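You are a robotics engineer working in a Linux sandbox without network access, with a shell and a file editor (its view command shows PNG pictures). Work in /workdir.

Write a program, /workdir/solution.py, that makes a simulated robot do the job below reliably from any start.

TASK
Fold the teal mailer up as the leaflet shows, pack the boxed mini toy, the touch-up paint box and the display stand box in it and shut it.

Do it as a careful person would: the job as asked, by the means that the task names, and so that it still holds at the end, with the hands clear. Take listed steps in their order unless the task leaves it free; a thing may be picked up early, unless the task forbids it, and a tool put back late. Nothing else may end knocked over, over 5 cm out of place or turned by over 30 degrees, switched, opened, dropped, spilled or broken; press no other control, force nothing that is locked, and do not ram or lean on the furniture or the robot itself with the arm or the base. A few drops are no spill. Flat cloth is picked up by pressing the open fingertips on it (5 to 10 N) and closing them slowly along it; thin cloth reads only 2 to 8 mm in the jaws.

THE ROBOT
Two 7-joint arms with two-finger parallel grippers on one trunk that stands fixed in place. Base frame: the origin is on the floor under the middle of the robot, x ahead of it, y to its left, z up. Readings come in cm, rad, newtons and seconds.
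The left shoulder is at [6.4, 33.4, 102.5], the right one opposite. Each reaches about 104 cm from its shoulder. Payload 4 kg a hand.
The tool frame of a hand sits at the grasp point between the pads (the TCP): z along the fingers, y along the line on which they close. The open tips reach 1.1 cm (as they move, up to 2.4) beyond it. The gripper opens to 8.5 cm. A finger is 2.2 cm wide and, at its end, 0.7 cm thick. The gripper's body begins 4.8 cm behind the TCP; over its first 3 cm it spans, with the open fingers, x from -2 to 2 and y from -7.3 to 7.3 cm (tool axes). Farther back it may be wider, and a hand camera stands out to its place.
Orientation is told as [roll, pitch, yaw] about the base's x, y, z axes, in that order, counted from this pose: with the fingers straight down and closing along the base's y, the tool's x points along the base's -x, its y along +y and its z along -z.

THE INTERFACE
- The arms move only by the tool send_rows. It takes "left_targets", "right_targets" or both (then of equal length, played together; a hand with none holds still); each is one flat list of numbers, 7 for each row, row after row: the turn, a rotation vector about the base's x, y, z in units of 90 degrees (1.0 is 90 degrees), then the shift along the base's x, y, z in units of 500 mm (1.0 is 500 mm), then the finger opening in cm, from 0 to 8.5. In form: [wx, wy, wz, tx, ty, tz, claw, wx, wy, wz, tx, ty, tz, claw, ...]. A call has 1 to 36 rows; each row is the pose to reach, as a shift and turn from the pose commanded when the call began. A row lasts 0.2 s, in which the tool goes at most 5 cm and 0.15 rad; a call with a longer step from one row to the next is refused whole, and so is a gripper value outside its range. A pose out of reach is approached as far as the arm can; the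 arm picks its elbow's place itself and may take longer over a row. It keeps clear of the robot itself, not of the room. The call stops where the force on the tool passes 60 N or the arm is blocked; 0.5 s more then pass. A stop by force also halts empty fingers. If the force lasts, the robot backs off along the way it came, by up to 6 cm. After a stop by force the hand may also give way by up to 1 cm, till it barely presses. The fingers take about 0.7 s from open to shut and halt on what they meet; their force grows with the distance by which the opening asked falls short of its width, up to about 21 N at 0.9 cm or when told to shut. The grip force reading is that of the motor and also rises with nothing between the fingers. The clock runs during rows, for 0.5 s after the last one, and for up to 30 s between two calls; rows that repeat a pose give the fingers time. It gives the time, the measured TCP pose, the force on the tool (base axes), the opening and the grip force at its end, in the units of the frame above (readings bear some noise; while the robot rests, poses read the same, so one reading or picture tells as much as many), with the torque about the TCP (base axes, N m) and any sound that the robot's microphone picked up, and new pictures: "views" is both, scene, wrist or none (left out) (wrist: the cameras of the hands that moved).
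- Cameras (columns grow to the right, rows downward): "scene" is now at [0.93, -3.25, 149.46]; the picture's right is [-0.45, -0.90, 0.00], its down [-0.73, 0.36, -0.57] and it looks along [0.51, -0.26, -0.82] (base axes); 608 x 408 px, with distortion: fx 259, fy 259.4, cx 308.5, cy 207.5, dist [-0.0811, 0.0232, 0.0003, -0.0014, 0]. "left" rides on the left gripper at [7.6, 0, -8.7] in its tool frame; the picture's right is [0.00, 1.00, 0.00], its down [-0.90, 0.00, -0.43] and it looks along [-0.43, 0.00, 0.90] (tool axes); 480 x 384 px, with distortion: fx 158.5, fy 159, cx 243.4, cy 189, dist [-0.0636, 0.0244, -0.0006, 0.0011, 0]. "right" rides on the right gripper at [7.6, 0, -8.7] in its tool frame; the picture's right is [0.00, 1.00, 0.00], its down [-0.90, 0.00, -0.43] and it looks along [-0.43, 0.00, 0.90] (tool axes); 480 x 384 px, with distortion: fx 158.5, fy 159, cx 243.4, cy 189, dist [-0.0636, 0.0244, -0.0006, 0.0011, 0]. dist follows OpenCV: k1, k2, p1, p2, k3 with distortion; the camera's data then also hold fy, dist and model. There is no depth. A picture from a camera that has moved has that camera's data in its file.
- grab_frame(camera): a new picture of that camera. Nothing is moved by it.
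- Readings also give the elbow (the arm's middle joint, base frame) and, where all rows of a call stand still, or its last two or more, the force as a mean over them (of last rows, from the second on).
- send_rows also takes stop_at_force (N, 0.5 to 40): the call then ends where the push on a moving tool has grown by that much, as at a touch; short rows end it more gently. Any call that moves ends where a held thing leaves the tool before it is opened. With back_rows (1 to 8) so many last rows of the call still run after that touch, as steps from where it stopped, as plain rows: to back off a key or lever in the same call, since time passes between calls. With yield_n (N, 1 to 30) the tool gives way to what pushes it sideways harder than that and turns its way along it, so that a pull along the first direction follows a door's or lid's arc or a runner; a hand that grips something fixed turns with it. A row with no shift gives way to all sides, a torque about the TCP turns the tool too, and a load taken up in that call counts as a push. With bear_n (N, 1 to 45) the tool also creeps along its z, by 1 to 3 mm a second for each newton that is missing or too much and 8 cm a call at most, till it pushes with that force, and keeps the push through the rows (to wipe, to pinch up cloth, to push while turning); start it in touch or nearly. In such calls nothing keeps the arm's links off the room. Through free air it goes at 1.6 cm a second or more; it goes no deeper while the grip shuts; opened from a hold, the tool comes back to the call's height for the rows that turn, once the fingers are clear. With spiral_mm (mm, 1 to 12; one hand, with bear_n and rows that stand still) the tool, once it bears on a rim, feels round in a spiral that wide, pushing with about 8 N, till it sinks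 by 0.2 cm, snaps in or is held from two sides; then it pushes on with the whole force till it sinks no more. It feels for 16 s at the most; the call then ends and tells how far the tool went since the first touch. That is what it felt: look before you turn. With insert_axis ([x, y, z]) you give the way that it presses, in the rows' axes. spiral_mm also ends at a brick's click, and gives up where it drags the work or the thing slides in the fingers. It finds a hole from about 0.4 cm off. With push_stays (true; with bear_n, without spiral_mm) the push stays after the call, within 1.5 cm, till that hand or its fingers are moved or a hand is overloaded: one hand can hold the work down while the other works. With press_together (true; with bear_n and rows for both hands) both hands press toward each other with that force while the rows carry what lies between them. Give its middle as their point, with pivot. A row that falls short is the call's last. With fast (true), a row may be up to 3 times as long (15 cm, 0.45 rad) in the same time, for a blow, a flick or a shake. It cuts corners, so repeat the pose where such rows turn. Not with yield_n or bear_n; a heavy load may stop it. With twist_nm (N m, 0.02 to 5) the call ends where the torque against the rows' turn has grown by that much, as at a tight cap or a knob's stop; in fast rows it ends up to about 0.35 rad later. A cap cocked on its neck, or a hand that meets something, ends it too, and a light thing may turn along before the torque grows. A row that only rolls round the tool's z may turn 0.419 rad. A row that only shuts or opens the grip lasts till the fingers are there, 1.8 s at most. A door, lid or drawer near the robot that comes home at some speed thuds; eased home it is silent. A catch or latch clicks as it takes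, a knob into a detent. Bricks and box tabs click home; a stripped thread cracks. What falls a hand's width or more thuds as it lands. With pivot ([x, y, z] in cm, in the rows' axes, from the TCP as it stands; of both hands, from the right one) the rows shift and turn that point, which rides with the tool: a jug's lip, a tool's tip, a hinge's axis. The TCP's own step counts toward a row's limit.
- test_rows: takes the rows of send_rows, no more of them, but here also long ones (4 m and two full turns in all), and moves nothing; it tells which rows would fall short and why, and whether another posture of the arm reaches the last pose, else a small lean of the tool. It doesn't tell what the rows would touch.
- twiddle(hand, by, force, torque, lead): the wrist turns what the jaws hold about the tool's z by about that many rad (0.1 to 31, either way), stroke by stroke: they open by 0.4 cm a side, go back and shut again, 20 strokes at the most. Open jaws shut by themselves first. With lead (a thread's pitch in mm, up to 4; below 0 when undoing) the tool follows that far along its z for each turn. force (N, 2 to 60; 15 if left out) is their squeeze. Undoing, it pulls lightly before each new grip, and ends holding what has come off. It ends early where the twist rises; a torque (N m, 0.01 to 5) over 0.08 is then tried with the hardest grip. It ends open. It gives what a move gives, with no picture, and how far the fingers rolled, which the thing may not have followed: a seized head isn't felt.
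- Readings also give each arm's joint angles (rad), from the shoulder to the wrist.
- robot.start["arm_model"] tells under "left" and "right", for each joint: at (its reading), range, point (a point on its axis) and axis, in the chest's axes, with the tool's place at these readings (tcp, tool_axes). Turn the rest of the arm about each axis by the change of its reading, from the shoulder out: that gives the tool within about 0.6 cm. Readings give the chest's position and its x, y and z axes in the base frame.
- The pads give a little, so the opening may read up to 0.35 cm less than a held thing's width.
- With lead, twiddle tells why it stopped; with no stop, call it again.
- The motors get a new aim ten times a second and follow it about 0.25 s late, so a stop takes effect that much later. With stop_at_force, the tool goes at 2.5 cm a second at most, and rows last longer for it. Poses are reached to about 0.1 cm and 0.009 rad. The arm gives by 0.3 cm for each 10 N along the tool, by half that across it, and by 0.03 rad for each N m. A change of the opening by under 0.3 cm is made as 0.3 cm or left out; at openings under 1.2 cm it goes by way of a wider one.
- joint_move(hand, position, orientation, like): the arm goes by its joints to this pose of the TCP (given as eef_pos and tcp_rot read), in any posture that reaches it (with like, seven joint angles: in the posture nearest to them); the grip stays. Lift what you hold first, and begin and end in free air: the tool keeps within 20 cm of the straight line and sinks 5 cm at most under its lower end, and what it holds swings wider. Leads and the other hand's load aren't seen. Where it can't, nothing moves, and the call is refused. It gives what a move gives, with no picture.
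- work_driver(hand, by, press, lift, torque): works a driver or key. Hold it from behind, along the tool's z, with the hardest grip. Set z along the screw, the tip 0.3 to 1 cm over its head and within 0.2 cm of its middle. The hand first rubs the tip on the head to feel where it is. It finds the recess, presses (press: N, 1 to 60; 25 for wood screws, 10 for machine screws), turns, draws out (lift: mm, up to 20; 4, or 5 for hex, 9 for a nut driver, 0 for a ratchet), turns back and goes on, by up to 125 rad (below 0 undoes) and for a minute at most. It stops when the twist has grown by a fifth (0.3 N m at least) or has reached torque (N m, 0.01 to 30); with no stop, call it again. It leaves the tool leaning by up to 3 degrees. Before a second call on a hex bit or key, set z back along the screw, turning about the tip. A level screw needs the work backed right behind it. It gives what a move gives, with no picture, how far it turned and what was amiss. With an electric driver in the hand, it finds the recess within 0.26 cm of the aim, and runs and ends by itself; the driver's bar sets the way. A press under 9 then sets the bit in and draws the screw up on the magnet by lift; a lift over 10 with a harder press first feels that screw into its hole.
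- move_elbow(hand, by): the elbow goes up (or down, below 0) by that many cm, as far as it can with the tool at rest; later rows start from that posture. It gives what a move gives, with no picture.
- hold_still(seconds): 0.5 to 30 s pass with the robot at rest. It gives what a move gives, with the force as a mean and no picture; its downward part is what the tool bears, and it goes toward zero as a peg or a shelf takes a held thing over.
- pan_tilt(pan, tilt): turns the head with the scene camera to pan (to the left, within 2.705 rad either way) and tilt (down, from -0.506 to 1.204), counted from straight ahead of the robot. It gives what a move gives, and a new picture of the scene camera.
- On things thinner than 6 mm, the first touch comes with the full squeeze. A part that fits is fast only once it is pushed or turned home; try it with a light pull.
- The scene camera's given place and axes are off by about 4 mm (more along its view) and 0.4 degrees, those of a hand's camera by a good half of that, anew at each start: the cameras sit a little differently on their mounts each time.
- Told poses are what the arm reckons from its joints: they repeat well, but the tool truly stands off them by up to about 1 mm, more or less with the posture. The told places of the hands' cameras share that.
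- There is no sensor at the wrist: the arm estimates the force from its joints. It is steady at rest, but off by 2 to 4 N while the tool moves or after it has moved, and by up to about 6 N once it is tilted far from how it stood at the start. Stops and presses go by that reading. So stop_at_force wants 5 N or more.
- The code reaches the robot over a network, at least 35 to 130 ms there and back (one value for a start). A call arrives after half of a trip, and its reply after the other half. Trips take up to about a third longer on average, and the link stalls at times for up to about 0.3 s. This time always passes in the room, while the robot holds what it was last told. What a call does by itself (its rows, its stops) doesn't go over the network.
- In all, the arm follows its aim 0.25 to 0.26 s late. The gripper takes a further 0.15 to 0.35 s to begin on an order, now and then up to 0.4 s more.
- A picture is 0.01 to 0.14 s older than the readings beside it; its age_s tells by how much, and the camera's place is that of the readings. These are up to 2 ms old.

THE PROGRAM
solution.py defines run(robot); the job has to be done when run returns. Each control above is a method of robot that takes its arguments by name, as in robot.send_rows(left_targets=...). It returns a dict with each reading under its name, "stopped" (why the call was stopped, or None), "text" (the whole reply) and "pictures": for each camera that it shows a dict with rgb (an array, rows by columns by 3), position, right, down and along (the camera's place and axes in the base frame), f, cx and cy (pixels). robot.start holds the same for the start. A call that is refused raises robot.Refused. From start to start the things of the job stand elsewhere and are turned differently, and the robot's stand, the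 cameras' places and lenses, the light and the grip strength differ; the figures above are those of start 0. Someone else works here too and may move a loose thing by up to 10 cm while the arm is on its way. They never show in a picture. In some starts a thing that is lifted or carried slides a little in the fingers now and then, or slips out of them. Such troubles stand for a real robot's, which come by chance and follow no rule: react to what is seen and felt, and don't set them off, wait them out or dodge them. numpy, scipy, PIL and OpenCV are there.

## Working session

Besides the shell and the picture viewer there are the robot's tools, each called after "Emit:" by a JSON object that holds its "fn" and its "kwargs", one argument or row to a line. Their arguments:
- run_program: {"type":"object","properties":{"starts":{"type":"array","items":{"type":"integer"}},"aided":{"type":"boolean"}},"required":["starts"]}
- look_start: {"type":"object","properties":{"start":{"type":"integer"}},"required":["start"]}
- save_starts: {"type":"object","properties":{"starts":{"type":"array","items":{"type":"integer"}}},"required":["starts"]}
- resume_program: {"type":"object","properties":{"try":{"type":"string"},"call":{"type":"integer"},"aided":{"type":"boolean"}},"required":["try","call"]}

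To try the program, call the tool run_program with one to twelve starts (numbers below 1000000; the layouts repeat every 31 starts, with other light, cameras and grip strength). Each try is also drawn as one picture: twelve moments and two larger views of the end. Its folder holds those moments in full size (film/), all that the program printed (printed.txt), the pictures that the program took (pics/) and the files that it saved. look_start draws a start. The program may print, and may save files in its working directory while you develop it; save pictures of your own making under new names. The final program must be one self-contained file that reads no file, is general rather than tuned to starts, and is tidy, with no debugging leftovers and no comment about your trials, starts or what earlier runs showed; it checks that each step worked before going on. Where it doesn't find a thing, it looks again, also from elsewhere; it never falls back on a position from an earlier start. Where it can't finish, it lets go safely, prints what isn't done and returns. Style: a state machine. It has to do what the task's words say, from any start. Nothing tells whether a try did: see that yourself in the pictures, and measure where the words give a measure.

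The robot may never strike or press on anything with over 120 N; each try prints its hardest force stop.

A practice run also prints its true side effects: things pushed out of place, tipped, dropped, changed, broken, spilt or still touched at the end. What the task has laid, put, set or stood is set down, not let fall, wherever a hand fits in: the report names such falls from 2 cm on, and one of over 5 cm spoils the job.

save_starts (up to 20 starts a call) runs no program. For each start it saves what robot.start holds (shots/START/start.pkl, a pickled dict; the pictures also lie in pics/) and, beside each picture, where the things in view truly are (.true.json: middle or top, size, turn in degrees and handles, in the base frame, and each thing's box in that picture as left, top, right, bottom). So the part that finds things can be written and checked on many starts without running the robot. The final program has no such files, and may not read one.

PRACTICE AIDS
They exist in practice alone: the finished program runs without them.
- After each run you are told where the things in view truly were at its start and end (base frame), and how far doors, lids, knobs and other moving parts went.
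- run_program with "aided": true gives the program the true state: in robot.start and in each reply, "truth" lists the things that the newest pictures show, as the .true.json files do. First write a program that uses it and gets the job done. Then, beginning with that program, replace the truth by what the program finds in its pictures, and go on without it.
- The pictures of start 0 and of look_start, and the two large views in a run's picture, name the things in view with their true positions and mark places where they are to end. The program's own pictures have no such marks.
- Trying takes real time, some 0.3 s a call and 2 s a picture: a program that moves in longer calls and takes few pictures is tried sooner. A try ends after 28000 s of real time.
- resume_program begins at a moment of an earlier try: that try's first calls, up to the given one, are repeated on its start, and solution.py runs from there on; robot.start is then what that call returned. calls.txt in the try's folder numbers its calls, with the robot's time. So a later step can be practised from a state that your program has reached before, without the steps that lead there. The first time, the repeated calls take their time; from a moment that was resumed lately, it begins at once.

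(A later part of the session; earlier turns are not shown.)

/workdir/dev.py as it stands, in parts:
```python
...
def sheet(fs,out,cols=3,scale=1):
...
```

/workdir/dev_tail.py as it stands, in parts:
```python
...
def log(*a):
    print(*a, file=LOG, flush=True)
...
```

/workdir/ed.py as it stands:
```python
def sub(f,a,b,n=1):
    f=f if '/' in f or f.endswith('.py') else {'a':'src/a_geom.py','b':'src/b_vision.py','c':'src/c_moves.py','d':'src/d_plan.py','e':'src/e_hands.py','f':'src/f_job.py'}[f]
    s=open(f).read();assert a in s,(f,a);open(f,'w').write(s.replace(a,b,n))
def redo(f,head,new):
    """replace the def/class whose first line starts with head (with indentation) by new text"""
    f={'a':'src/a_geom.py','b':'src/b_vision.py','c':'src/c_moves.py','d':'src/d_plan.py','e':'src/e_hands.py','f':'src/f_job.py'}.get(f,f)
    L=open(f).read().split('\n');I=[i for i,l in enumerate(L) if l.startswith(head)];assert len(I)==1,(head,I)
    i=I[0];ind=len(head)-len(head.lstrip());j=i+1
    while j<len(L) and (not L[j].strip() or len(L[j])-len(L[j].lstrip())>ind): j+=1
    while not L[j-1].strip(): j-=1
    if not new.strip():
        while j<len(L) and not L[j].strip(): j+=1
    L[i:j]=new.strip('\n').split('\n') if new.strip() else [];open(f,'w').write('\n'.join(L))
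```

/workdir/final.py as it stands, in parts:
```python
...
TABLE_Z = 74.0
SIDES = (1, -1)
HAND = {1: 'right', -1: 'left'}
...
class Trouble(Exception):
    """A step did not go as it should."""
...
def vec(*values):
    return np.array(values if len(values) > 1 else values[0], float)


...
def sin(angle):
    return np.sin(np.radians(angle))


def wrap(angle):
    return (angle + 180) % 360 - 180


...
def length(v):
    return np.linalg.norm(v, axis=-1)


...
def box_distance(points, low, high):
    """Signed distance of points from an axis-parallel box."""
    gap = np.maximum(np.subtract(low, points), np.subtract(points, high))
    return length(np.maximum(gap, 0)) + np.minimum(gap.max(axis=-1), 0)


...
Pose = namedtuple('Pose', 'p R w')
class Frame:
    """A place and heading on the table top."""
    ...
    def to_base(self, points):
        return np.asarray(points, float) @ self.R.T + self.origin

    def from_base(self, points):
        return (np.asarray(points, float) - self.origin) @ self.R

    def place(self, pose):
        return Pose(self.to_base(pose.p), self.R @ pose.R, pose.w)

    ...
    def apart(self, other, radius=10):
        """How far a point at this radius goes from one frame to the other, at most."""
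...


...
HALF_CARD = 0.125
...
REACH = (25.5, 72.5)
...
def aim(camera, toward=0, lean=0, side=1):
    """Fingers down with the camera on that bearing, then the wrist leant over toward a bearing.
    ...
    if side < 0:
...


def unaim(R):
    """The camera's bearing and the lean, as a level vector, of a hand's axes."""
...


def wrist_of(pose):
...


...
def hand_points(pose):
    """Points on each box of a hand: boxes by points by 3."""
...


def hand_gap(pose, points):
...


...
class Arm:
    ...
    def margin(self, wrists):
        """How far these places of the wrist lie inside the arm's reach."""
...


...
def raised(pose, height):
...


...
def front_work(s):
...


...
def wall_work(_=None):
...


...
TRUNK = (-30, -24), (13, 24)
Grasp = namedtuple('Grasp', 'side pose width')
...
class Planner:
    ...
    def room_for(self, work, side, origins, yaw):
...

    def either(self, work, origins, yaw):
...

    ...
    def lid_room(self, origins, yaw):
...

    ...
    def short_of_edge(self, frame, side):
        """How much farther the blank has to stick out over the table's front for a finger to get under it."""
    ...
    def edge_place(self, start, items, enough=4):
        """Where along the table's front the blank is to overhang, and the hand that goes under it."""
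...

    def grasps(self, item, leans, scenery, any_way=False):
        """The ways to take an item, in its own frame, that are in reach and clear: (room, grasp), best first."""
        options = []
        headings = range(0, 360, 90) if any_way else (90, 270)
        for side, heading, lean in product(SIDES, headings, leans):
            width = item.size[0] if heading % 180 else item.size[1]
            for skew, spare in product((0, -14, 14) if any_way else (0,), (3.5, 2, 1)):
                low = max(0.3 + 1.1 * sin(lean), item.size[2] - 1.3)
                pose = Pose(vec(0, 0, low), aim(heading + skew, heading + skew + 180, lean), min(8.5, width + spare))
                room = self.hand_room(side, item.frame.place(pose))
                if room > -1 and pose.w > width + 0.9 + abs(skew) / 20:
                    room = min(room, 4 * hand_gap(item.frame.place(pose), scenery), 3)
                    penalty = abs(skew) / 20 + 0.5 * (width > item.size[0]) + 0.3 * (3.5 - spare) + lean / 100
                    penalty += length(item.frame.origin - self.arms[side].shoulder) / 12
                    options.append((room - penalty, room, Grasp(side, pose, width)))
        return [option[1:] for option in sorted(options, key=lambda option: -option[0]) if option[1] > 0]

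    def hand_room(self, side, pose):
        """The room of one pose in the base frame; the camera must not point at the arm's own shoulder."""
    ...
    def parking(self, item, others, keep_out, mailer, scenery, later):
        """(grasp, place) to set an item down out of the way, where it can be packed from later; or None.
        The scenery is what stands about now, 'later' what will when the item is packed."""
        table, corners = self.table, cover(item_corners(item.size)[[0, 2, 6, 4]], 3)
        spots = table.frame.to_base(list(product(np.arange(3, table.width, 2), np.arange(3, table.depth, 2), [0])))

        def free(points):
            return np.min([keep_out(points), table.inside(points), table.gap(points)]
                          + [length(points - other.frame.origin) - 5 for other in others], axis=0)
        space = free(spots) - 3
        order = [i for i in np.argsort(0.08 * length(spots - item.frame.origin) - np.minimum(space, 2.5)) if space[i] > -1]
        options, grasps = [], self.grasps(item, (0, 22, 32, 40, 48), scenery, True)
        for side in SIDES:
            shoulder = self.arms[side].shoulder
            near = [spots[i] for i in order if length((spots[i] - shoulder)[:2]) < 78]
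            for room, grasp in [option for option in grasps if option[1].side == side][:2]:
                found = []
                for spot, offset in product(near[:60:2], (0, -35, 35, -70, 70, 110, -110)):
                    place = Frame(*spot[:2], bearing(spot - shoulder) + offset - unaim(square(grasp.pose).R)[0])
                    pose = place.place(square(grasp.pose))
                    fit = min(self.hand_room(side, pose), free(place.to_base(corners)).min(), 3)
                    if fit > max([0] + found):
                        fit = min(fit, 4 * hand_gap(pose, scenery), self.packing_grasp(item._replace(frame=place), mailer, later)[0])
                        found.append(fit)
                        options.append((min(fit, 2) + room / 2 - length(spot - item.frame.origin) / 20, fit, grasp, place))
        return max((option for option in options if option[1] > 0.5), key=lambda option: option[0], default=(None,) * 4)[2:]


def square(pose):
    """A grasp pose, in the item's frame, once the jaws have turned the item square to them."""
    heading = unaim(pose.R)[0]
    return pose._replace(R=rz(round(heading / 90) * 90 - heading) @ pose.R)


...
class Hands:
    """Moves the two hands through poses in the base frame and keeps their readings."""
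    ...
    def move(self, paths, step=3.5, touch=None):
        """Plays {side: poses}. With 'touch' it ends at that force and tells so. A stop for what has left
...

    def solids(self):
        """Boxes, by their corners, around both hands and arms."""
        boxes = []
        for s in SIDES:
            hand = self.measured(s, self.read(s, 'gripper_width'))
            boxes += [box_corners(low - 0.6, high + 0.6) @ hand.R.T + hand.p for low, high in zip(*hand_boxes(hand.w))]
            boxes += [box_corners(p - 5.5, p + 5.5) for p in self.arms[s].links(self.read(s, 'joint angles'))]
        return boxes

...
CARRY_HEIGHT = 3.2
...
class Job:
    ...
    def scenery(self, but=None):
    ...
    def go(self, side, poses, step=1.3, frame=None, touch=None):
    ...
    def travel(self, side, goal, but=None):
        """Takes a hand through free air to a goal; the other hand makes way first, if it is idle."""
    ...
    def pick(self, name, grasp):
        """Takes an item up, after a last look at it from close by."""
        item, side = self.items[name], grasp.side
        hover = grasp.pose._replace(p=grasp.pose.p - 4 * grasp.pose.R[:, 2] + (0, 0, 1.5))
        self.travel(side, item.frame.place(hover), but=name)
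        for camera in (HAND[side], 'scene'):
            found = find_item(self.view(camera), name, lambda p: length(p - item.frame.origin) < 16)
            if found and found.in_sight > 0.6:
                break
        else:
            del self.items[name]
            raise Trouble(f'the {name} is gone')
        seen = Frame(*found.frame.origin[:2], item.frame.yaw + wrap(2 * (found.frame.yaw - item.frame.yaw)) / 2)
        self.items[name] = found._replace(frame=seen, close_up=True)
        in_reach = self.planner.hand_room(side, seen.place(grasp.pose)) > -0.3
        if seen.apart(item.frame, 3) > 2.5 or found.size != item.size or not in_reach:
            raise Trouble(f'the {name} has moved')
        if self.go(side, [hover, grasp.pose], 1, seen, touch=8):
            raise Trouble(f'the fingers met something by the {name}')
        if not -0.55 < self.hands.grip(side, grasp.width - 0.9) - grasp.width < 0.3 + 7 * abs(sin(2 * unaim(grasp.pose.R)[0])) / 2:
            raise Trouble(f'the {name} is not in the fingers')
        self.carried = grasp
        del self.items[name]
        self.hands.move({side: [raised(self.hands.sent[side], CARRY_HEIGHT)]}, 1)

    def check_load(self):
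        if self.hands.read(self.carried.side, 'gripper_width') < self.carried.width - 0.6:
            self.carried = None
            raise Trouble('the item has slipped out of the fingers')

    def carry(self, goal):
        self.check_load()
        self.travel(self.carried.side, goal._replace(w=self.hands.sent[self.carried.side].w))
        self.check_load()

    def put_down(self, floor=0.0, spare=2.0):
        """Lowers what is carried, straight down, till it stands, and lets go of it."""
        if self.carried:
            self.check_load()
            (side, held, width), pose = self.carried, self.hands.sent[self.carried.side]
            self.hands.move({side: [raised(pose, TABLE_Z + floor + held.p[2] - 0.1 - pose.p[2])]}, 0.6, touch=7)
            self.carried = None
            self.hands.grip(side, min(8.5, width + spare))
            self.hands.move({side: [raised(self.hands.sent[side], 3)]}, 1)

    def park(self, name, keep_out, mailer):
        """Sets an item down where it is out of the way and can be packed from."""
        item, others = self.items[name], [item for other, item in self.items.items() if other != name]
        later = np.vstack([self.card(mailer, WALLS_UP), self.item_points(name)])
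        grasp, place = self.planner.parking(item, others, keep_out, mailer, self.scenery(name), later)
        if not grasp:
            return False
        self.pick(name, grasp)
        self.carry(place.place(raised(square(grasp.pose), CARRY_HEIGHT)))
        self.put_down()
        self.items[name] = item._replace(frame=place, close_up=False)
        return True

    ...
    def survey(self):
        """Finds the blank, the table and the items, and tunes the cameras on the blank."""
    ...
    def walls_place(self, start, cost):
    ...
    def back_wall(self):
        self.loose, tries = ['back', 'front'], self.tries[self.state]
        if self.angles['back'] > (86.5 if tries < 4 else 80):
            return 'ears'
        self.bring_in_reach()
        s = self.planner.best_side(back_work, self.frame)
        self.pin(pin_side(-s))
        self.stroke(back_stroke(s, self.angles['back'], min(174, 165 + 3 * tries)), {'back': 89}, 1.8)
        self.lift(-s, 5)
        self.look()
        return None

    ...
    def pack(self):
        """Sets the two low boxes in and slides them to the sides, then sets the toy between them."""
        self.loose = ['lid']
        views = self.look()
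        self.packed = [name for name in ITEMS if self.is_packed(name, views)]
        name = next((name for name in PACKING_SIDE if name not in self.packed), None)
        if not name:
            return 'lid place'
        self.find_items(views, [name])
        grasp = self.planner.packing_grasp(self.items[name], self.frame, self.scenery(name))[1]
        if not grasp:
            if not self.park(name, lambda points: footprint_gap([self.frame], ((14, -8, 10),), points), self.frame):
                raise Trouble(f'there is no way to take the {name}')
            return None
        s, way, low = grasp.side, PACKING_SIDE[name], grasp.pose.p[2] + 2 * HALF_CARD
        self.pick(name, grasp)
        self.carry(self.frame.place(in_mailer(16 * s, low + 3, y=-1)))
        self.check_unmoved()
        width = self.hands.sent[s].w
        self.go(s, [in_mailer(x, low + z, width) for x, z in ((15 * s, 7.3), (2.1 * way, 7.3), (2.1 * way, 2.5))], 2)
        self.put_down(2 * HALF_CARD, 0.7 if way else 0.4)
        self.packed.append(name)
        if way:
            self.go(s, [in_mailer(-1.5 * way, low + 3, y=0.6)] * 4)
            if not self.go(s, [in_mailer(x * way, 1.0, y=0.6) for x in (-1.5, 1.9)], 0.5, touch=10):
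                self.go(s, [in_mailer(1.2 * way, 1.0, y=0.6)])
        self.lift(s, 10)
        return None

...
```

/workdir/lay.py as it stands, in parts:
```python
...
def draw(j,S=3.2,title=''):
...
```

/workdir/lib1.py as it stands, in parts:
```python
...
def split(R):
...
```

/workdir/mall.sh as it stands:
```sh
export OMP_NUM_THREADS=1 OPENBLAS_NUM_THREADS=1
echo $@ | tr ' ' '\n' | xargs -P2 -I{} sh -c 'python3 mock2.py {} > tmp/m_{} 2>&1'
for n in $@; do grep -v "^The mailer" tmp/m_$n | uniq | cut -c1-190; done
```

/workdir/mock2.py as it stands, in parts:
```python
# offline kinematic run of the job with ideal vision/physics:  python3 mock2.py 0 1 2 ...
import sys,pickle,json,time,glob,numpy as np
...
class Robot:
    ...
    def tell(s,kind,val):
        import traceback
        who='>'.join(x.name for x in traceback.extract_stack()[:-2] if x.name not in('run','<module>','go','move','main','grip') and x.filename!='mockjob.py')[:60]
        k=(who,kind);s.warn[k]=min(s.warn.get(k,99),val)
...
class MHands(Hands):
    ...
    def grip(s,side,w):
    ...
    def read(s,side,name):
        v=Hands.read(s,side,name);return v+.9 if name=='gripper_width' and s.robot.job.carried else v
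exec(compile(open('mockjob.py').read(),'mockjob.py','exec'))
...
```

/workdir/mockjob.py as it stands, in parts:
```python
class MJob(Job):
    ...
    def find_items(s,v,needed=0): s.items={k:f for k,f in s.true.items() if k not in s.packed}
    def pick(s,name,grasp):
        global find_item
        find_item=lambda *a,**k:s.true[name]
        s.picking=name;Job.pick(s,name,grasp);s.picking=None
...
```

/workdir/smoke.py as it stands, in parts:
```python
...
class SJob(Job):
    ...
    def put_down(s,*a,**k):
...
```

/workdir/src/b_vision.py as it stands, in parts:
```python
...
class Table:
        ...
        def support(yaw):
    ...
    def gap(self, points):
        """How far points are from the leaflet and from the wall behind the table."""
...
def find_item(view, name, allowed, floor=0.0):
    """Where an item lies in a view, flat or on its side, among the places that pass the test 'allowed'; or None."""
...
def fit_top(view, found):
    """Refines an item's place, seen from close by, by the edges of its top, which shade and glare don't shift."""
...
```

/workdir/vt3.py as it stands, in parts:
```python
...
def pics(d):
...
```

```bash
cd /workdir && python3 - <<'E'
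from ed import *
sub('e','''    def solids(self):''','''    def clasp(self, side, width):
        """Shuts the fingers on a light carton by small steps, till the motor just feels it, and tells whether
        that was at this width. The jaws take no step under 0.3 cm, so they back off before each finer one."""
        coarse = np.arange(0.25, self.sent[side].w - width - 0.3, 0.32)[::-1]
        for spare in (*coarse, *np.arange(-0.1, -0.5, -0.07)):
            if spare < -0.15:
                self.grip(side, width + spare + 0.45)
            self.grip(side, width + spare)
            if self.read(side, 'gripper_force') > 1.5:
                return spare < 0
        return False

    def solids(self):''')
redo('d','    def grasps(','''
    def grasps(self, item, leans, scenery, headings=(90, 270)):
        """The ways to take an item, in its own frame, that are in reach and clear: (room, grasp), best first."""
        options = []
        for side, heading, lean, spare in product(SIDES, headings, leans, (2.2, 1.2)):
            width = item.size[0] if heading % 180 else item.size[1]
            low = max(0.3 + 1.1 * sin(lean), item.size[2] - 1.3)
            pose = Pose(vec(0, 0, low), aim(heading, heading + 180, lean), min(8.5, width + spare))
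            room = self.hand_room(side, item.frame.place(pose))
            if room > 0:
                room = min(room, 4 * hand_gap(item.frame.place(pose), scenery), 3)
                penalty = (0.5 * (width > item.size[0]) - 0.4 * spare + lean / 100
                           + length(item.frame.origin - self.arms[side].shoulder) / 12)
                options.append((room - penalty, room, Grasp(side, pose, width)))
        return [option[1:] for option in sorted(options, key=lambda option: -option[0]) if option[1] > 0]
''')
sub('d',"self.grasps(item, (0, 22, 32, 40, 48), scenery, True)","self.grasps(item, (0, 22, 32, 40, 48), scenery, range(0, 360, 90))")
sub('d',"unaim(square(grasp.pose).R)","unaim(grasp.pose.R)")
sub('d',"place.place(square(grasp.pose))","place.place(grasp.pose)")
redo('d','def square(','')
sub('f',"raised(square(grasp.pose), CARRY_HEIGHT)","raised(grasp.pose, CARRY_HEIGHT)")
redo('f','    def pick(','''
    def close_look(self, name, side):
        """An item that lies under a hand, as that hand's camera or else the head sees it."""
        expected = self.items.pop(name).frame
        for camera in (HAND[side], 'scene'):
            view = self.view(camera)
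            found = find_item(view, name, lambda point: length(point - expected.origin) < 16)
            if found and found.in_sight > 0.6:
                found = found if camera == 'scene' else fit_top(view, found)
                frame = Frame(found.frame.x, found.frame.y, expected.yaw + wrap(2 * (found.frame.yaw - expected.yaw)) / 2)
                self.items[name] = found._replace(frame=frame, close_up=True)
                return self.items[name]
        raise Trouble(f'the {name} is gone')

    def pick(self, name, grasp):
        """Takes an item up, after a last look at it from close by."""
        item, side = self.items[name], grasp.side
        hover = grasp.pose._replace(p=grasp.pose.p - 4 * grasp.pose.R[:, 2] + (0, 0, 1.5))
        self.travel(side, item.frame.place(hover), but=name)
        seen = self.close_look(name, side)
        in_reach = self.planner.hand_room(side, seen.frame.place(grasp.pose)) > -0.3
        if seen.frame.apart(item.frame, 3) > 2.5 or seen.size != item.size or not in_reach:
            raise Trouble(f'the {name} is not where it seemed to be')
        self.items[name] = seen._replace(close_up=False)
        if self.go(side, [hover, grasp.pose], 1, seen.frame, touch=8):
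            raise Trouble(f'the fingers met something by the {name}')
        if not self.hands.clasp(side, grasp.width):
            raise Trouble(f'the {name} is not in the fingers')
        self.carried = grasp
        del self.items[name]
        self.hands.move({side: [raised(self.hands.sent[side], CARRY_HEIGHT)]}, 1)
''')
redo('f','    def check_load(','''
    def check_load(self):
        if self.hands.read(self.carried.side, 'gripper_force') < 0.4:
            raise Trouble('the item has slipped in the fingers')
''')
sub('f','''            self.check_load()
            (side, held, width), pose = self.carried, self.hands.sent[self.carried.side]
            self.hands.move({side: [raised(pose, TABLE_Z + floor + held.p[2] - 0.1 - pose.p[2])]}, 0.6, touch=7)
            self.carried = None
''','''            (side, held, width), pose = self.carried, self.hands.sent[self.carried.side]
            self.carried = None
            self.hands.move({side: [raised(pose, TABLE_Z + floor + held.p[2] - 0.1 - pose.p[2])]}, 0.6, touch=7)
''')
sub('f',"        self.put_down(2 * HALF_CARD, 0.7 if way else 0.4)","        self.check_load()\n        self.put_down(2 * HALF_CARD, 0.7 if way else 0.4)")
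sub('f',"(86.5 if tries < 4 else 80)","(89.3 if tries < 4 else 80)")
sub('f',"min(174, 165 + 3 * tries)), {'back': 89}","168 + 3 * tries), {'back': 90}")
sub('mock2.py',"v=Hands.read(s,side,name);return v+.9 if name=='gripper_width' and s.robot.job.carried else v","return 2 if name=='gripper_force' else Hands.read(s,side,name)\n    def clasp(s,side,w):\n        s.grip(side,w-.1);return True")
sub('mockjob.py',"        global find_item\n","        global find_item,fit_top\n        fit_top=lambda v,f:f\n")
E
sed -n 17,40p smoke.py; time sh mall.sh 0 1 2 3 4 5 6 7 8 9 10 11 12 13 14 15 16 17 18 19 20 21 22 23 24 25 26 27 28 29 30
```

```text
class SJob(Job):
    def look(s):
        s.robot.now=s.frame if s.state!='survey' else s.robot.now[0],{**s.robot.now[1],**{k:v for k,v in s.angles.items()},'rocked':0};return Job.look(s)
    def pick(s,name,grasp):
        s.picking=name;Job.pick(s,name,grasp);s.picking=None;s.held=name;del s.robot.items[name]
    def put_down(s,*a,**k):
        if s.carried:
            g=s.carried;side=g.side;p=s.hands.sent[side];s.robot.items[s.held]=Frame(*p.p[:2],unaim(p.R)[0]-unaim(square(g.pose).R)[0])
        return Job.put_down(s,*a,**k)
    def lock(s,side):
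        Job.lock(s,side);return True
def main(n):
    r=Robot(n);j=r.job=SJob(r);j.hands=MHands(r);j.note=[];m=r.T['teal mailer'];r.now=Frame(*m['centre'][:2],m['yaw']),{}
    r.world=lambda:r.now;r.items={k:Frame(*r.T[k]['centre'][:2],r.T[k]['yaw']) for k in ITEMS}
    r.table=Table(View(r.start['pictures']['scene'],j.hands.solids()),r.now[0]);t0=time.time()
    j.run();print(n,f'calls {r.n} cpu {time.time()-t0:.0f}s',dict(j.tries))
for n in sys.argv[1:]: main(int(n))
pack: there is no way to take the display stand box
Not done: pack, lid place, wings, flap, shut
0 calls 171 rows 1825 cpu 30s park mini park paint NOPARK stand edge(55 -32 -29)r7.1 carry(52 -17 -74)r3.7/1.4 Ur Ul NOPARK stand*
1 calls 248 rows 2346 cpu 33s park paint park stand edge(50 -3 -31)r6.9 carry(55 2 -76)r3.5/2.7
2 calls 239 rows 2294 cpu 27s park stand edge(56 -14 -53)r4.8 carry(57 -7 -78)r3.9/1.5
3 calls 252 rows 2446 cpu 31s Ul park mini park paint edge(56 -14 -52)r5.2 carry(55 -6 -77)r3.5/2.5
4 calls 250 rows 2405 cpu 36s park stand park paint edge(50 -17 -42)r4.6 carry(54 -12 -77)r3.5/2.4 Ur
pack: there is no way to take the display stand box
Not done: pack, lid place, wings, flap, shut
5 calls 145 rows 1412 cpu 18s NOPARK stand edge(45 -20 -84)r1.3 carry(54 -11 -79)r3.8/4.3 NOPARK stand*
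6 calls 263 rows 2540 cpu 37s Ul park mini park stand park paint edge(55 -23 -38)r11.1 carry(54 -12 -78)r4.7/2.2 Ur
7 calls 248 rows 2368 cpu 31s park mini park stand edge(59 -16 -62)r4.1 carry(56 -6 -77)r3.4/1.5
8 calls 250 rows 2455 cpu 36s park paint park stand edge(46 -12 -75)r2.3 carry(54 -5 -75)r3.6/2.3
9 calls 239 rows 2249 cpu 31s park stand edge(49 -9 -40)r3.3 carry(53 -6 -75)r3.0/3.2
      l scenery side_walls>roll>approach>travel -0.0 
10 calls 230 rows 2176 cpu 26s edge(50 8 -102)r4.4 carry(54 7 -102)r6.1/4.2
11 calls 257 rows 2832 cpu 43s park mini park stand edge(38 -35 -102)r-1.7 carry(46 -32 -82)r3.2/3.8 Ur Ul
      hands front_wall>stroke>approach>travel -0.1; back_crease>stroke>approach>travel -0.0 +4
      l j7 ears>stroke -0.0 
      r j7 flap -0.0 
      r leaflet clear_the_way>park>put_down 0.3 
pack: there is no way to take the display stand box
Not done: pack, lid place, wings, flap, shut
12 calls 150 rows 1581 cpu 38s NOPARK mini NOPARK paint NOPARK stand edge(33 -52 -80)r1.9 carry(42 -37 -85)r2.2/2.2 Ur Ul NOPARK stand*
      hands work_place>bring_in_reach>carry_mailer>hold_front_wall>appro 0.4 
      l j7 ears>stroke -0.1 
pack: there is no way to take the display stand box
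Not done: pack, lid place, wings, flap, shut
13 calls 153 rows 1404 cpu 20s park paint NOPARK stand edge(53 -12 -44)r5.2 carry(55 -5 -74)r3.8/1.3 NOPARK stand*
14 calls 242 rows 2414 cpu 28s park paint edge(53 -19 -49)r4.8 carry(52 -10 -74)r3.3/2.4 Ul
15 calls 249 rows 2335 cpu 30s park stand park paint edge(55 -6 -53)r4.3 carry(57 0 -78)r3.7/2.5
16 calls 248 rows 2309 cpu 25s park stand park paint edge(51 -7 -21)r10.2 carry(56 1 -76)r3.5/1.5
17 calls 256 rows 2460 cpu 26s park paint park stand edge(52 -4 -40)r5.9 carry(57 0 -75)r3.3/0.7 carry(55 2 -80)r2.6/4.3
18 calls 257 rows 2455 cpu 25s park mini park paint edge(56 -3 -26)r11.2 carry(57 7 -76)r3.6/0.9 carry(56 8 -86)r0.8/4.5
19 calls 273 rows 2848 cpu 37s park mini park paint park stand edge(58 25 -16)r3.4 carry(49 32 -61)r-6.9/-9.2 Ul carry(55 26 -71)r-18.4/-3.5 Ul
      l arm-leaflet ears>stroke -6.9; ears>stroke>approach>travel -6.3 +4
      l ik ears>stroke -6.3; flap -3.0 
      l j5 side_walls>stand_by>travel -0.1; pack>stand_by>travel -0.1 +2
      l leaflet ears>stroke -5.4; ears>stroke>approach>travel -5.2 +7
      r ik ears>stroke>approach>travel -21.6; ears>stroke -20.9 +2
20 calls 231 rows 2213 cpu 24s Ul edge(50 7 -81)r7.8 carry(55 5 -81)r4.1/3.9
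      l j7 back_crease>stand_by>travel -0.5; front_wall>stroke>approach>travel>make_way -0.5 +4
21 calls 230 rows 2197 cpu 25s edge(50 2 -72)r5.6 carry(55 -1 -77)r4.6/3.2
22 calls 260 rows 2516 cpu 34s park mini park paint edge(54 -5 -50)r4.2 carry(56 -2 -75)r3.0/0.9 carry(55 3 -80)r2.9/3.8
23 calls 254 rows 2609 cpu 35s park stand Ul park paint edge(59 -24 -63)r4.7 carry(52 -13 -73)r3.3/1.1 Ul
24 calls 253 rows 2521 cpu 29s park paint park stand edge(54 -22 -34)r10.4 carry(53 -11 -74)r4.1/1.6 Ur Ul
25 calls 247 rows 2307 cpu 23s park stand park paint edge(55 -14 -40)r9.4 carry(54 -4 -75)r3.8/2.7
26 calls 265 rows 2740 cpu 31s park mini park paint park stand edge(52 -21 -29)r9.6 carry(54 -12 -74)r3.6/1.1 Ur Ul
27 calls 248 rows 2336 cpu 25s park stand park paint edge(56 -6 -54)r4.1 carry(55 -1 -74)r3.1/1.2
28 calls 266 rows 2496 cpu 38s park mini park stand park paint park stand edge(57 -14 -54)r4.8 carry(55 -5 -74)r3.8/1.3
29 calls 239 rows 2240 cpu 29s park paint edge(55 -13 -49)r5.3 carry(54 -4 -74)r3.5/2.3
30 calls 239 rows 2269 cpu 30s park stand edge(48 -9 -35)r4.6 carry(54 -4 -75)r3.8/2.8
real	8m8.372s
user	15m37.391s
sys	0m2.699s
```

```bash
cd /workdir; cat lay.py
```

```text
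import sys
exec(open('mock2.py').read().split("if __name__")[0])
def draw(j,S=3.2,title=''):
    im=np.full((int(105*S),int(130*S),3),255,np.uint8)
    px=lambda p:np.round(np.c_[(55-np.atleast_2d(p)[:,1]),(112-np.atleast_2d(p)[:,0])]*S).astype(np.int32)
    t=j.table;cv2.fillPoly(im,[px(t.frame.to_base([(0,0,0),(t.width,0,0),(t.width,t.depth,0),(0,t.depth,0)]))],(235,215,170))
    cv2.fillConvexPoly(im,cv2.convexHull(px(t.leaflet)),(170,170,170))
    for o in mailer_outlines(j.first[1],{}): cv2.fillConvexPoly(im,cv2.convexHull(px(o)),(60,170,170))
    for fr,c in[(getattr(j,'edge',None),(0,0,255))]+[(p,(200,0,0)) for p in j.places]:
        if fr:
            for k,o in zip(PANELS,mailer_outlines(fr,{})):
                if k=='base' or k[0] in('outer','inner') or (c[2] and k in('front','lid','flap')): cv2.polylines(im,[px(o)],True,c,1)
    for (k,c) in zip(ITEMS,[(255,100,0),(150,0,200),(220,200,0)]):
        cv2.fillConvexPoly(im,cv2.convexHull(px(j.first[0][k].frame.to_base(item_corners(ITEMS[k])))),c)
        cv2.polylines(im,[cv2.convexHull(px(j.true[k].frame.to_base(item_corners(ITEMS[k]))))],True,c,2)
    for s in SIDES:
        c=px(j.hands.arms[s].shoulder)[0];cv2.circle(im,tuple(map(int,c)),int(72*S),(200,200,255),1)
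    cv2.putText(im,title,(5,22),0,.8,(0,0,0),2);cv2.rectangle(im,(0,0),im.shape[1::-1],(0,0,0));return im
if __name__=='__main__':
    from dev import sheet
    ims=[]
    for n in range(31):
        r=Robot(n);j=r.job=MJob(r);j.hands=MHands(r);j.look=lambda:0;j.survey();ims.append(draw(j,2.2,str(n)))
    sheet(ims,'tmp/a.png',6)
```

```bash
cd /workdir && cat > t1.py <<'E'
import sys
exec(open('lay.py').read().split("if __name__=='__main__':\n    from dev")[0])
from dev import sheet
ims=[]
for n in (0,5,13,11,12,19):
    r=Robot(n);j=r.job=MJob(r);j.hands=MHands(r);j.note=[];j.look=lambda:0;j.survey()
    j.edge=j.planner.edge_place(j.frame,[])[0];j.places=[j.walls_place(j.edge,0)]
    t=j.table;print(n,'table',np.round([t.frame.x,t.frame.y,t.frame.yaw,t.width,t.depth,t.leaflet_x,t.leaflet_foot]),'blank',t.frame.from_base(j.frame.origin)[:2],round(j.frame.yaw-t.frame.yaw),[(t.frame.from_base(i.frame.origin)[:2].round().tolist(),[round(length((i.frame.origin-j.hands.arms[s].shoulder)[:2])) for s in SIDES]) for i in j.true.values()])
    im=np.full((int(105*3.1),int(150*3.1),3),255,np.uint8)
    ims.append(draw(j,3.2,str(n)))
sheet(ims,'v.png',3)
E
sed -i 's/(55-np.atleast_2d/(65-np.atleast_2d/; s/int(130\*S)/int(150*S)/' lay.py; python3 t1.py
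```

```text
0 table [ 23.  -9. -46.  66.  65.  32.  48.] blank [38.7 13.6] 16 [([12.0, 30.0], [59, 56]), ([65.0, 24.0], [80, 107]), ([66.0, 39.0], [91, 110])]
5 table [ 23.  -2. -45.  66.  64.  34.  49.] blank [32.4 15.9] -39 [([21.0, 41.0], [76, 64]), ([62.0, 28.0], [81, 100]), ([66.0, 38.0], [91, 106])]
13 table [ 20.   9. -45.  65.  63.  30.  49.] blank [37.7 14.3] 1 [([9.0, 39.0], [80, 48]), ([54.0, 30.0], [78, 85]), ([66.0, 36.0], [89, 98])]
11 table [ 31.  -8. -90.  66.  62.  32.  48.] blank [38.8 14.1] -12 [([19.0, 33.0], [58, 83]), ([62.0, 24.0], [61, 114]), ([58.0, 48.0], [79, 122])]
12 table [ 25. -13. -90.  66.  62.  33.  48.] blank [37.3 11.8] 10 [([15.0, 38.0], [57, 83]), ([58.0, 32.0], [64, 116]), ([59.0, 47.0], [77, 124])]
19 table [23. 15.  0. 65. 59. 32. 49.] blank [28.4 16.1] -16 [([16.0, 38.0], [93, 39]), ([56.0, 25.0], [103, 73]), ([59.0, 48.0], [123, 82])]
```

View /workdir/v.png

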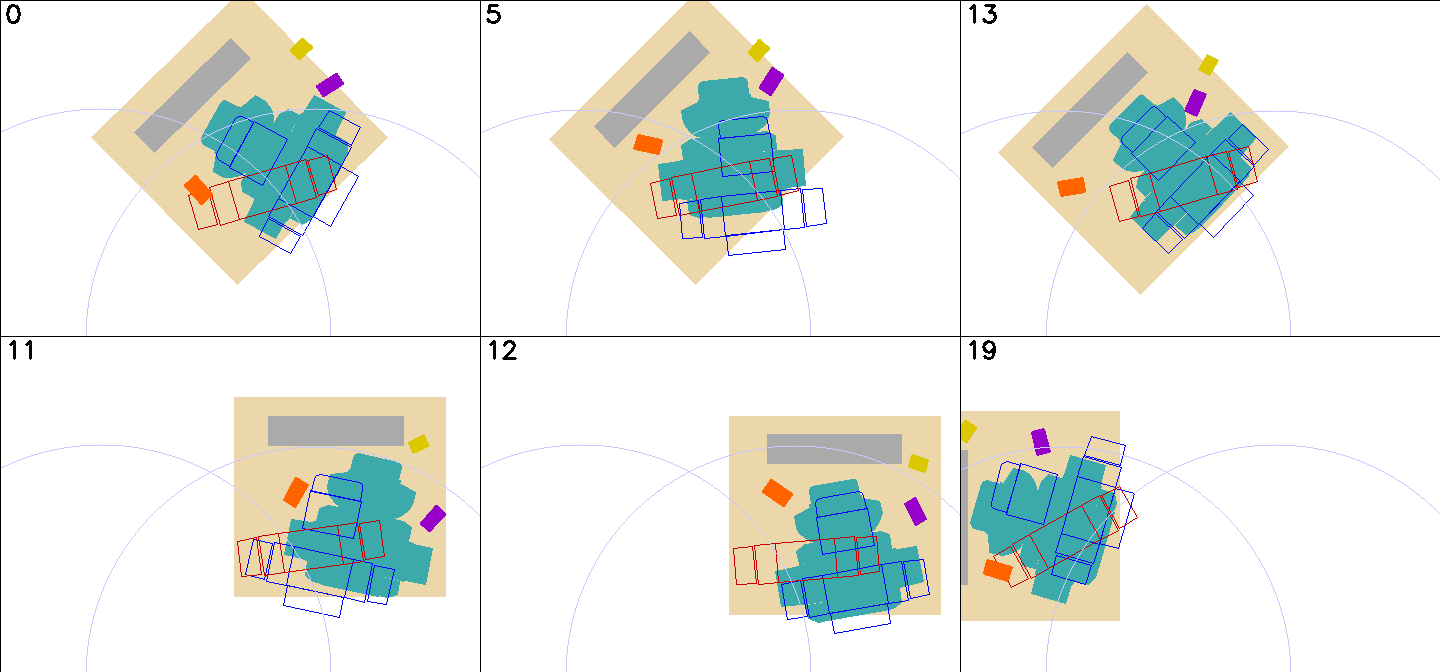

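```bash
cd /workdir && cat > t2.py <<'E'
exec(open('mock2.py').read().split("if __name__")[0])
for n in range(31):
    r=Robot(n);j=r.job=MJob(r);j.hands=MHands(r);j.note=[];j.look=lambda:0;j.survey();P=j.planner
    for k,it in j.true.items():
        o=[]
        for lean in (48,55,60):
            best=(-99,)
            for s,h in product(SIDES,range(0,360,90)):
                w=it.size[0] if h%180 else it.size[1];pose=it.frame.place(Pose(vec(0,0,max(.3+1.1*sin(lean),it.size[2]-1.3)),aim(h,h+180,lean),w+1.2))
                best=max(best,(round(min(P.hand_room(s,pose),4*hand_gap(pose,j.scenery(k))),1),round(P.arms[s].margin(wrist_of(pose)),1),round(hand_gap(pose,j.scenery(k)),1),round(j.table.gap(hand_points(pose)).min(),1),s,h))
            o.append(best)
        if o[0][0]<3 and not P.grasps(it,(0,22,32,40),j.scenery(k),range(0,360,90)): print(n,k[:7],*[vec(x) for x in o])
E
OMP_NUM_THREADS=1 python3 t2.py
```

```text
0 display [ -2.2  -2.2   1.8  12.7   1.  180. ] [ -1.1  -1.1   0.6  12.8   1.  180. ] [ -1.1  -0.6  -0.3  12.9   1.  180. ]
5 display [-2.2 -2.2  1.7 12.6  1.   0. ] [-1.  -1.   0.8 12.7  1.   0. ] [-0.5 -0.5  0.4 12.8  1.   0. ]
6 touch-u [ 2.3  2.3  2.5  8.6  1.  90. ] [ 4.   4.   2.6  8.8  1.  90. ] [ 4.9  4.9  2.5  8.9  1.  90. ]
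7 display [  2.2   2.2   3.5   5.8   1.  270. ] [  4.3   4.3   2.2   5.9   1.  270. ] [  5.5   5.5   1.4   5.8   1.  270. ]
8 display [  2.4   2.4   2.4   0.9   1.  180. ] [  4.6   4.6   1.8   0.9   1.  180. ] [  3.8   5.7   0.9   0.9   1.  180. ]
13 display [ -0.1  -0.1   1.6  10.3   1.  270. ] [  1.    1.6   0.3   9.9  -1.  270. ] [-0.6 -0.6  2.5 16.9  1.   0. ]
```

```bash
cd /workdir && python3 - <<'E'
from vt3 import *
for d in ('runs/044_start0','runs/046_start5'):
    P=pics(d)
    print([P[int(m[1])+1] for l in open(d+'/log.txt') for m in [re.match(r'  (\d+) \S*pick>travel ([lr])\d+ .* w([\d.]+)',l)] if m and int(m[1])+1 in P])
E
```

```text
['016_right', '036_right', '057_right', '074_right', '299_right', '311_right', '324_right', '336_right', '348_right', '367_right', '386_left']
['014_right', '026_right', '342_right', '361_right', '380_left']
```

```bash
cd /workdir && python3 - <<'E'
from PIL import Image
o=Image.new('RGB',(1200,500))
for i,f in enumerate(('runs/044_start0/pics/057_right.png','runs/046_start5/pics/026_right.png')): o.paste(Image.open(f).crop((120,80,360,280)).resize((600,500),Image.LANCZOS),(600*i,0))
o.save('v.png')
E
```

```text
(no output)
```

View /workdir/v.png

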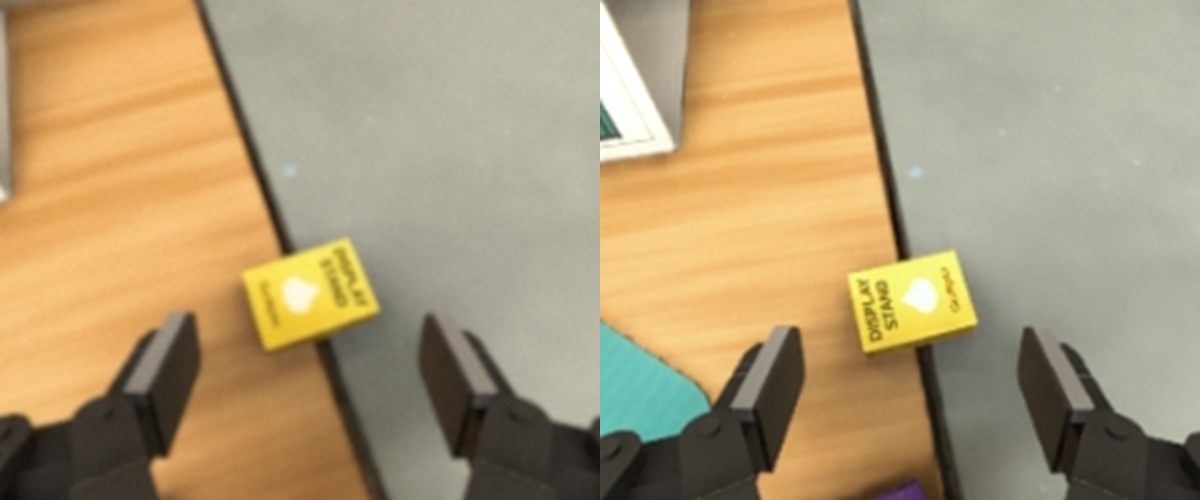

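```bash
cd /workdir && cat > t2.py <<'E'
exec(open('mock2.py').read().split("if __name__")[0])
def setup(n):
    r=Robot(n);j=r.job=MJob(r);j.hands=MHands(r);j.note=[];j.look=lambda:0;j.survey();return j,j.planner
def parts(P,poses,fr):
    W=vec([fr.to_base(wrist_of(p)) for _,p in poses]);C=vec([fr.to_base(p.p+p.R@(5,0,-12)) for _,p in poses]);S=vec([s for s,_ in poses])
    o=dict(leaf=min(P.table.gap(W).min(),P.table.gap(C).min())-6,trunk=box_distance(W[:,:2],*TRUNK).min(),all=P.room(poses,fr.origin,fr.yaw)[0])
    for s in set(S): d=length(W[S==s]-P.arms[s].shoulder);o['near%d'%s]=d.min()-REACH[0];o['far%d'%s]=REACH[1]-d.max()
    return ' '.join(f'{k}={v:.1f}' for k,v in o.items() if v<4 or k=='all')
if __name__=='__main__':
    j,P=setup(11)
    for dy in (0,10,20):
      for side in SIDES:
        R=[]
        for slide in range(-30,31,2):
            st=Frame(j.frame.x,j.frame.y,j.frame.yaw+dy);sh=P.table.frame.R@(slide,-P.short_of_edge(st,side)-.6,0);fr=Frame(st.x+sh[0],st.y+sh[1],st.yaw)
            R.append((P.room_for(front_work,side,fr.origin,fr.yaw)[0],slide,fr))
        r,sl,fr=max(R,key=lambda x:x[0]);print(dy,side,sl,fr.origin[:2],parts(P,front_work(side),fr),'| slide0',parts(P,front_work(side),R[15][2]))
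    j,P=setup(19);t=P.table;O=t.frame.to_base(list(product(np.arange(6,60,1.5),np.arange(5,36,1.5),[0])))
    for tag,rest in (('base',[]),('14',[(14.8,0),(-14.8,0)]),('16',[(16.8,0),(-16.8,0)]),('left',[(-19.8,0)]),('both',[(19.8,0),(-19.8,0)])):
        R=[]
        for yaw in range(-130,40,5):
            r=np.min([P.room_for(wall_work,0,O,yaw),P.either(back_work,O,yaw),2*P.support(list(product((-9.3,9.3),(-6.2,6.2)))+rest,O,yaw)-3],axis=0);R.append((r.max(),Frame(*O[r.argmax(),:2],yaw)))
        r,fr=max(R,key=lambda x:x[0]);print(tag,'%.1f'%r,fr.origin[:2],fr.yaw,parts(P,wall_work(),fr),'back',[round(P.room_for(back_work,s,fr.origin,fr.yaw)[0],1) for s in SIDES])
    R=[(P.lid_room(O,yaw).max(),O[P.lid_room(O,yaw).argmax()],yaw) for yaw in range(-130,40,5)];print('lid',max(R,key=lambda x:x[0]))
E
OMP_NUM_THREADS=1 python3 t2.py
```

```text
0 1 -30 [ 40.4 -16.8] trunk=-3.2 all=-6.9 near1=-6.9 | slide0 all=-12.3 near1=-12.3 far-1=-4.5
0 -1 -12 [ 38.3 -34.8] trunk=-0.4 all=-1.7 | slide0 all=-6.2 far-1=-3.8
10 1 4 [ 40.  -50.8] all=-3.6 near1=-3.6 far-1=-3.3 | slide0 all=-7.5 near1=-7.5 far-1=-0.1
10 -1 -18 [ 39.6 -28.8] trunk=-1.3 all=-1.3 | slide0 all=-7.0 far-1=-6.2
20 1 4 [ 38.9 -50.8] all=0.9 near1=1.3 far-1=0.9 | slide0 all=-2.6 near1=-2.6
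20 -1 -22 [ 40.3 -24.8] trunk=-0.1 all=-1.9 | slide0 all=-8.8 far-1=-8.8
base -1.4 [44.3 27.7] -125 leaf=-1.4 trunk=1.9 all=-1.4 near1=-0.9 far-1=-1.3 back [np.float64(6.5), np.float64(-1.5)]
14 -2.1 [42.8 27.7] -130 leaf=1.1 trunk=-1.8 all=-2.1 near1=-0.2 far-1=-1.6 back [np.float64(7.4), np.float64(-0.6)]
16 -2.6 [42.8 29.2] -130 leaf=-0.4 trunk=-1.8 all=-2.6 near1=1.3 far-1=-2.2 back [np.float64(6.0), np.float64(-0.6)]
left -1.4 [44.3 27.7] -125 leaf=-1.4 trunk=1.9 all=-1.4 near1=-0.9 far-1=-1.3 back [np.float64(6.5), np.float64(-1.5)]
both -3.2 [42.8 30.7] -130 leaf=-1.8 trunk=-1.8 all=-3.2 near1=2.8 far1=3.8 far-1=-2.9 back [np.float64(4.5), np.float64(-0.7)]
lid (np.float64(0.6814014614300588), array([41.3, 27.7, 74. ]), -120)
```

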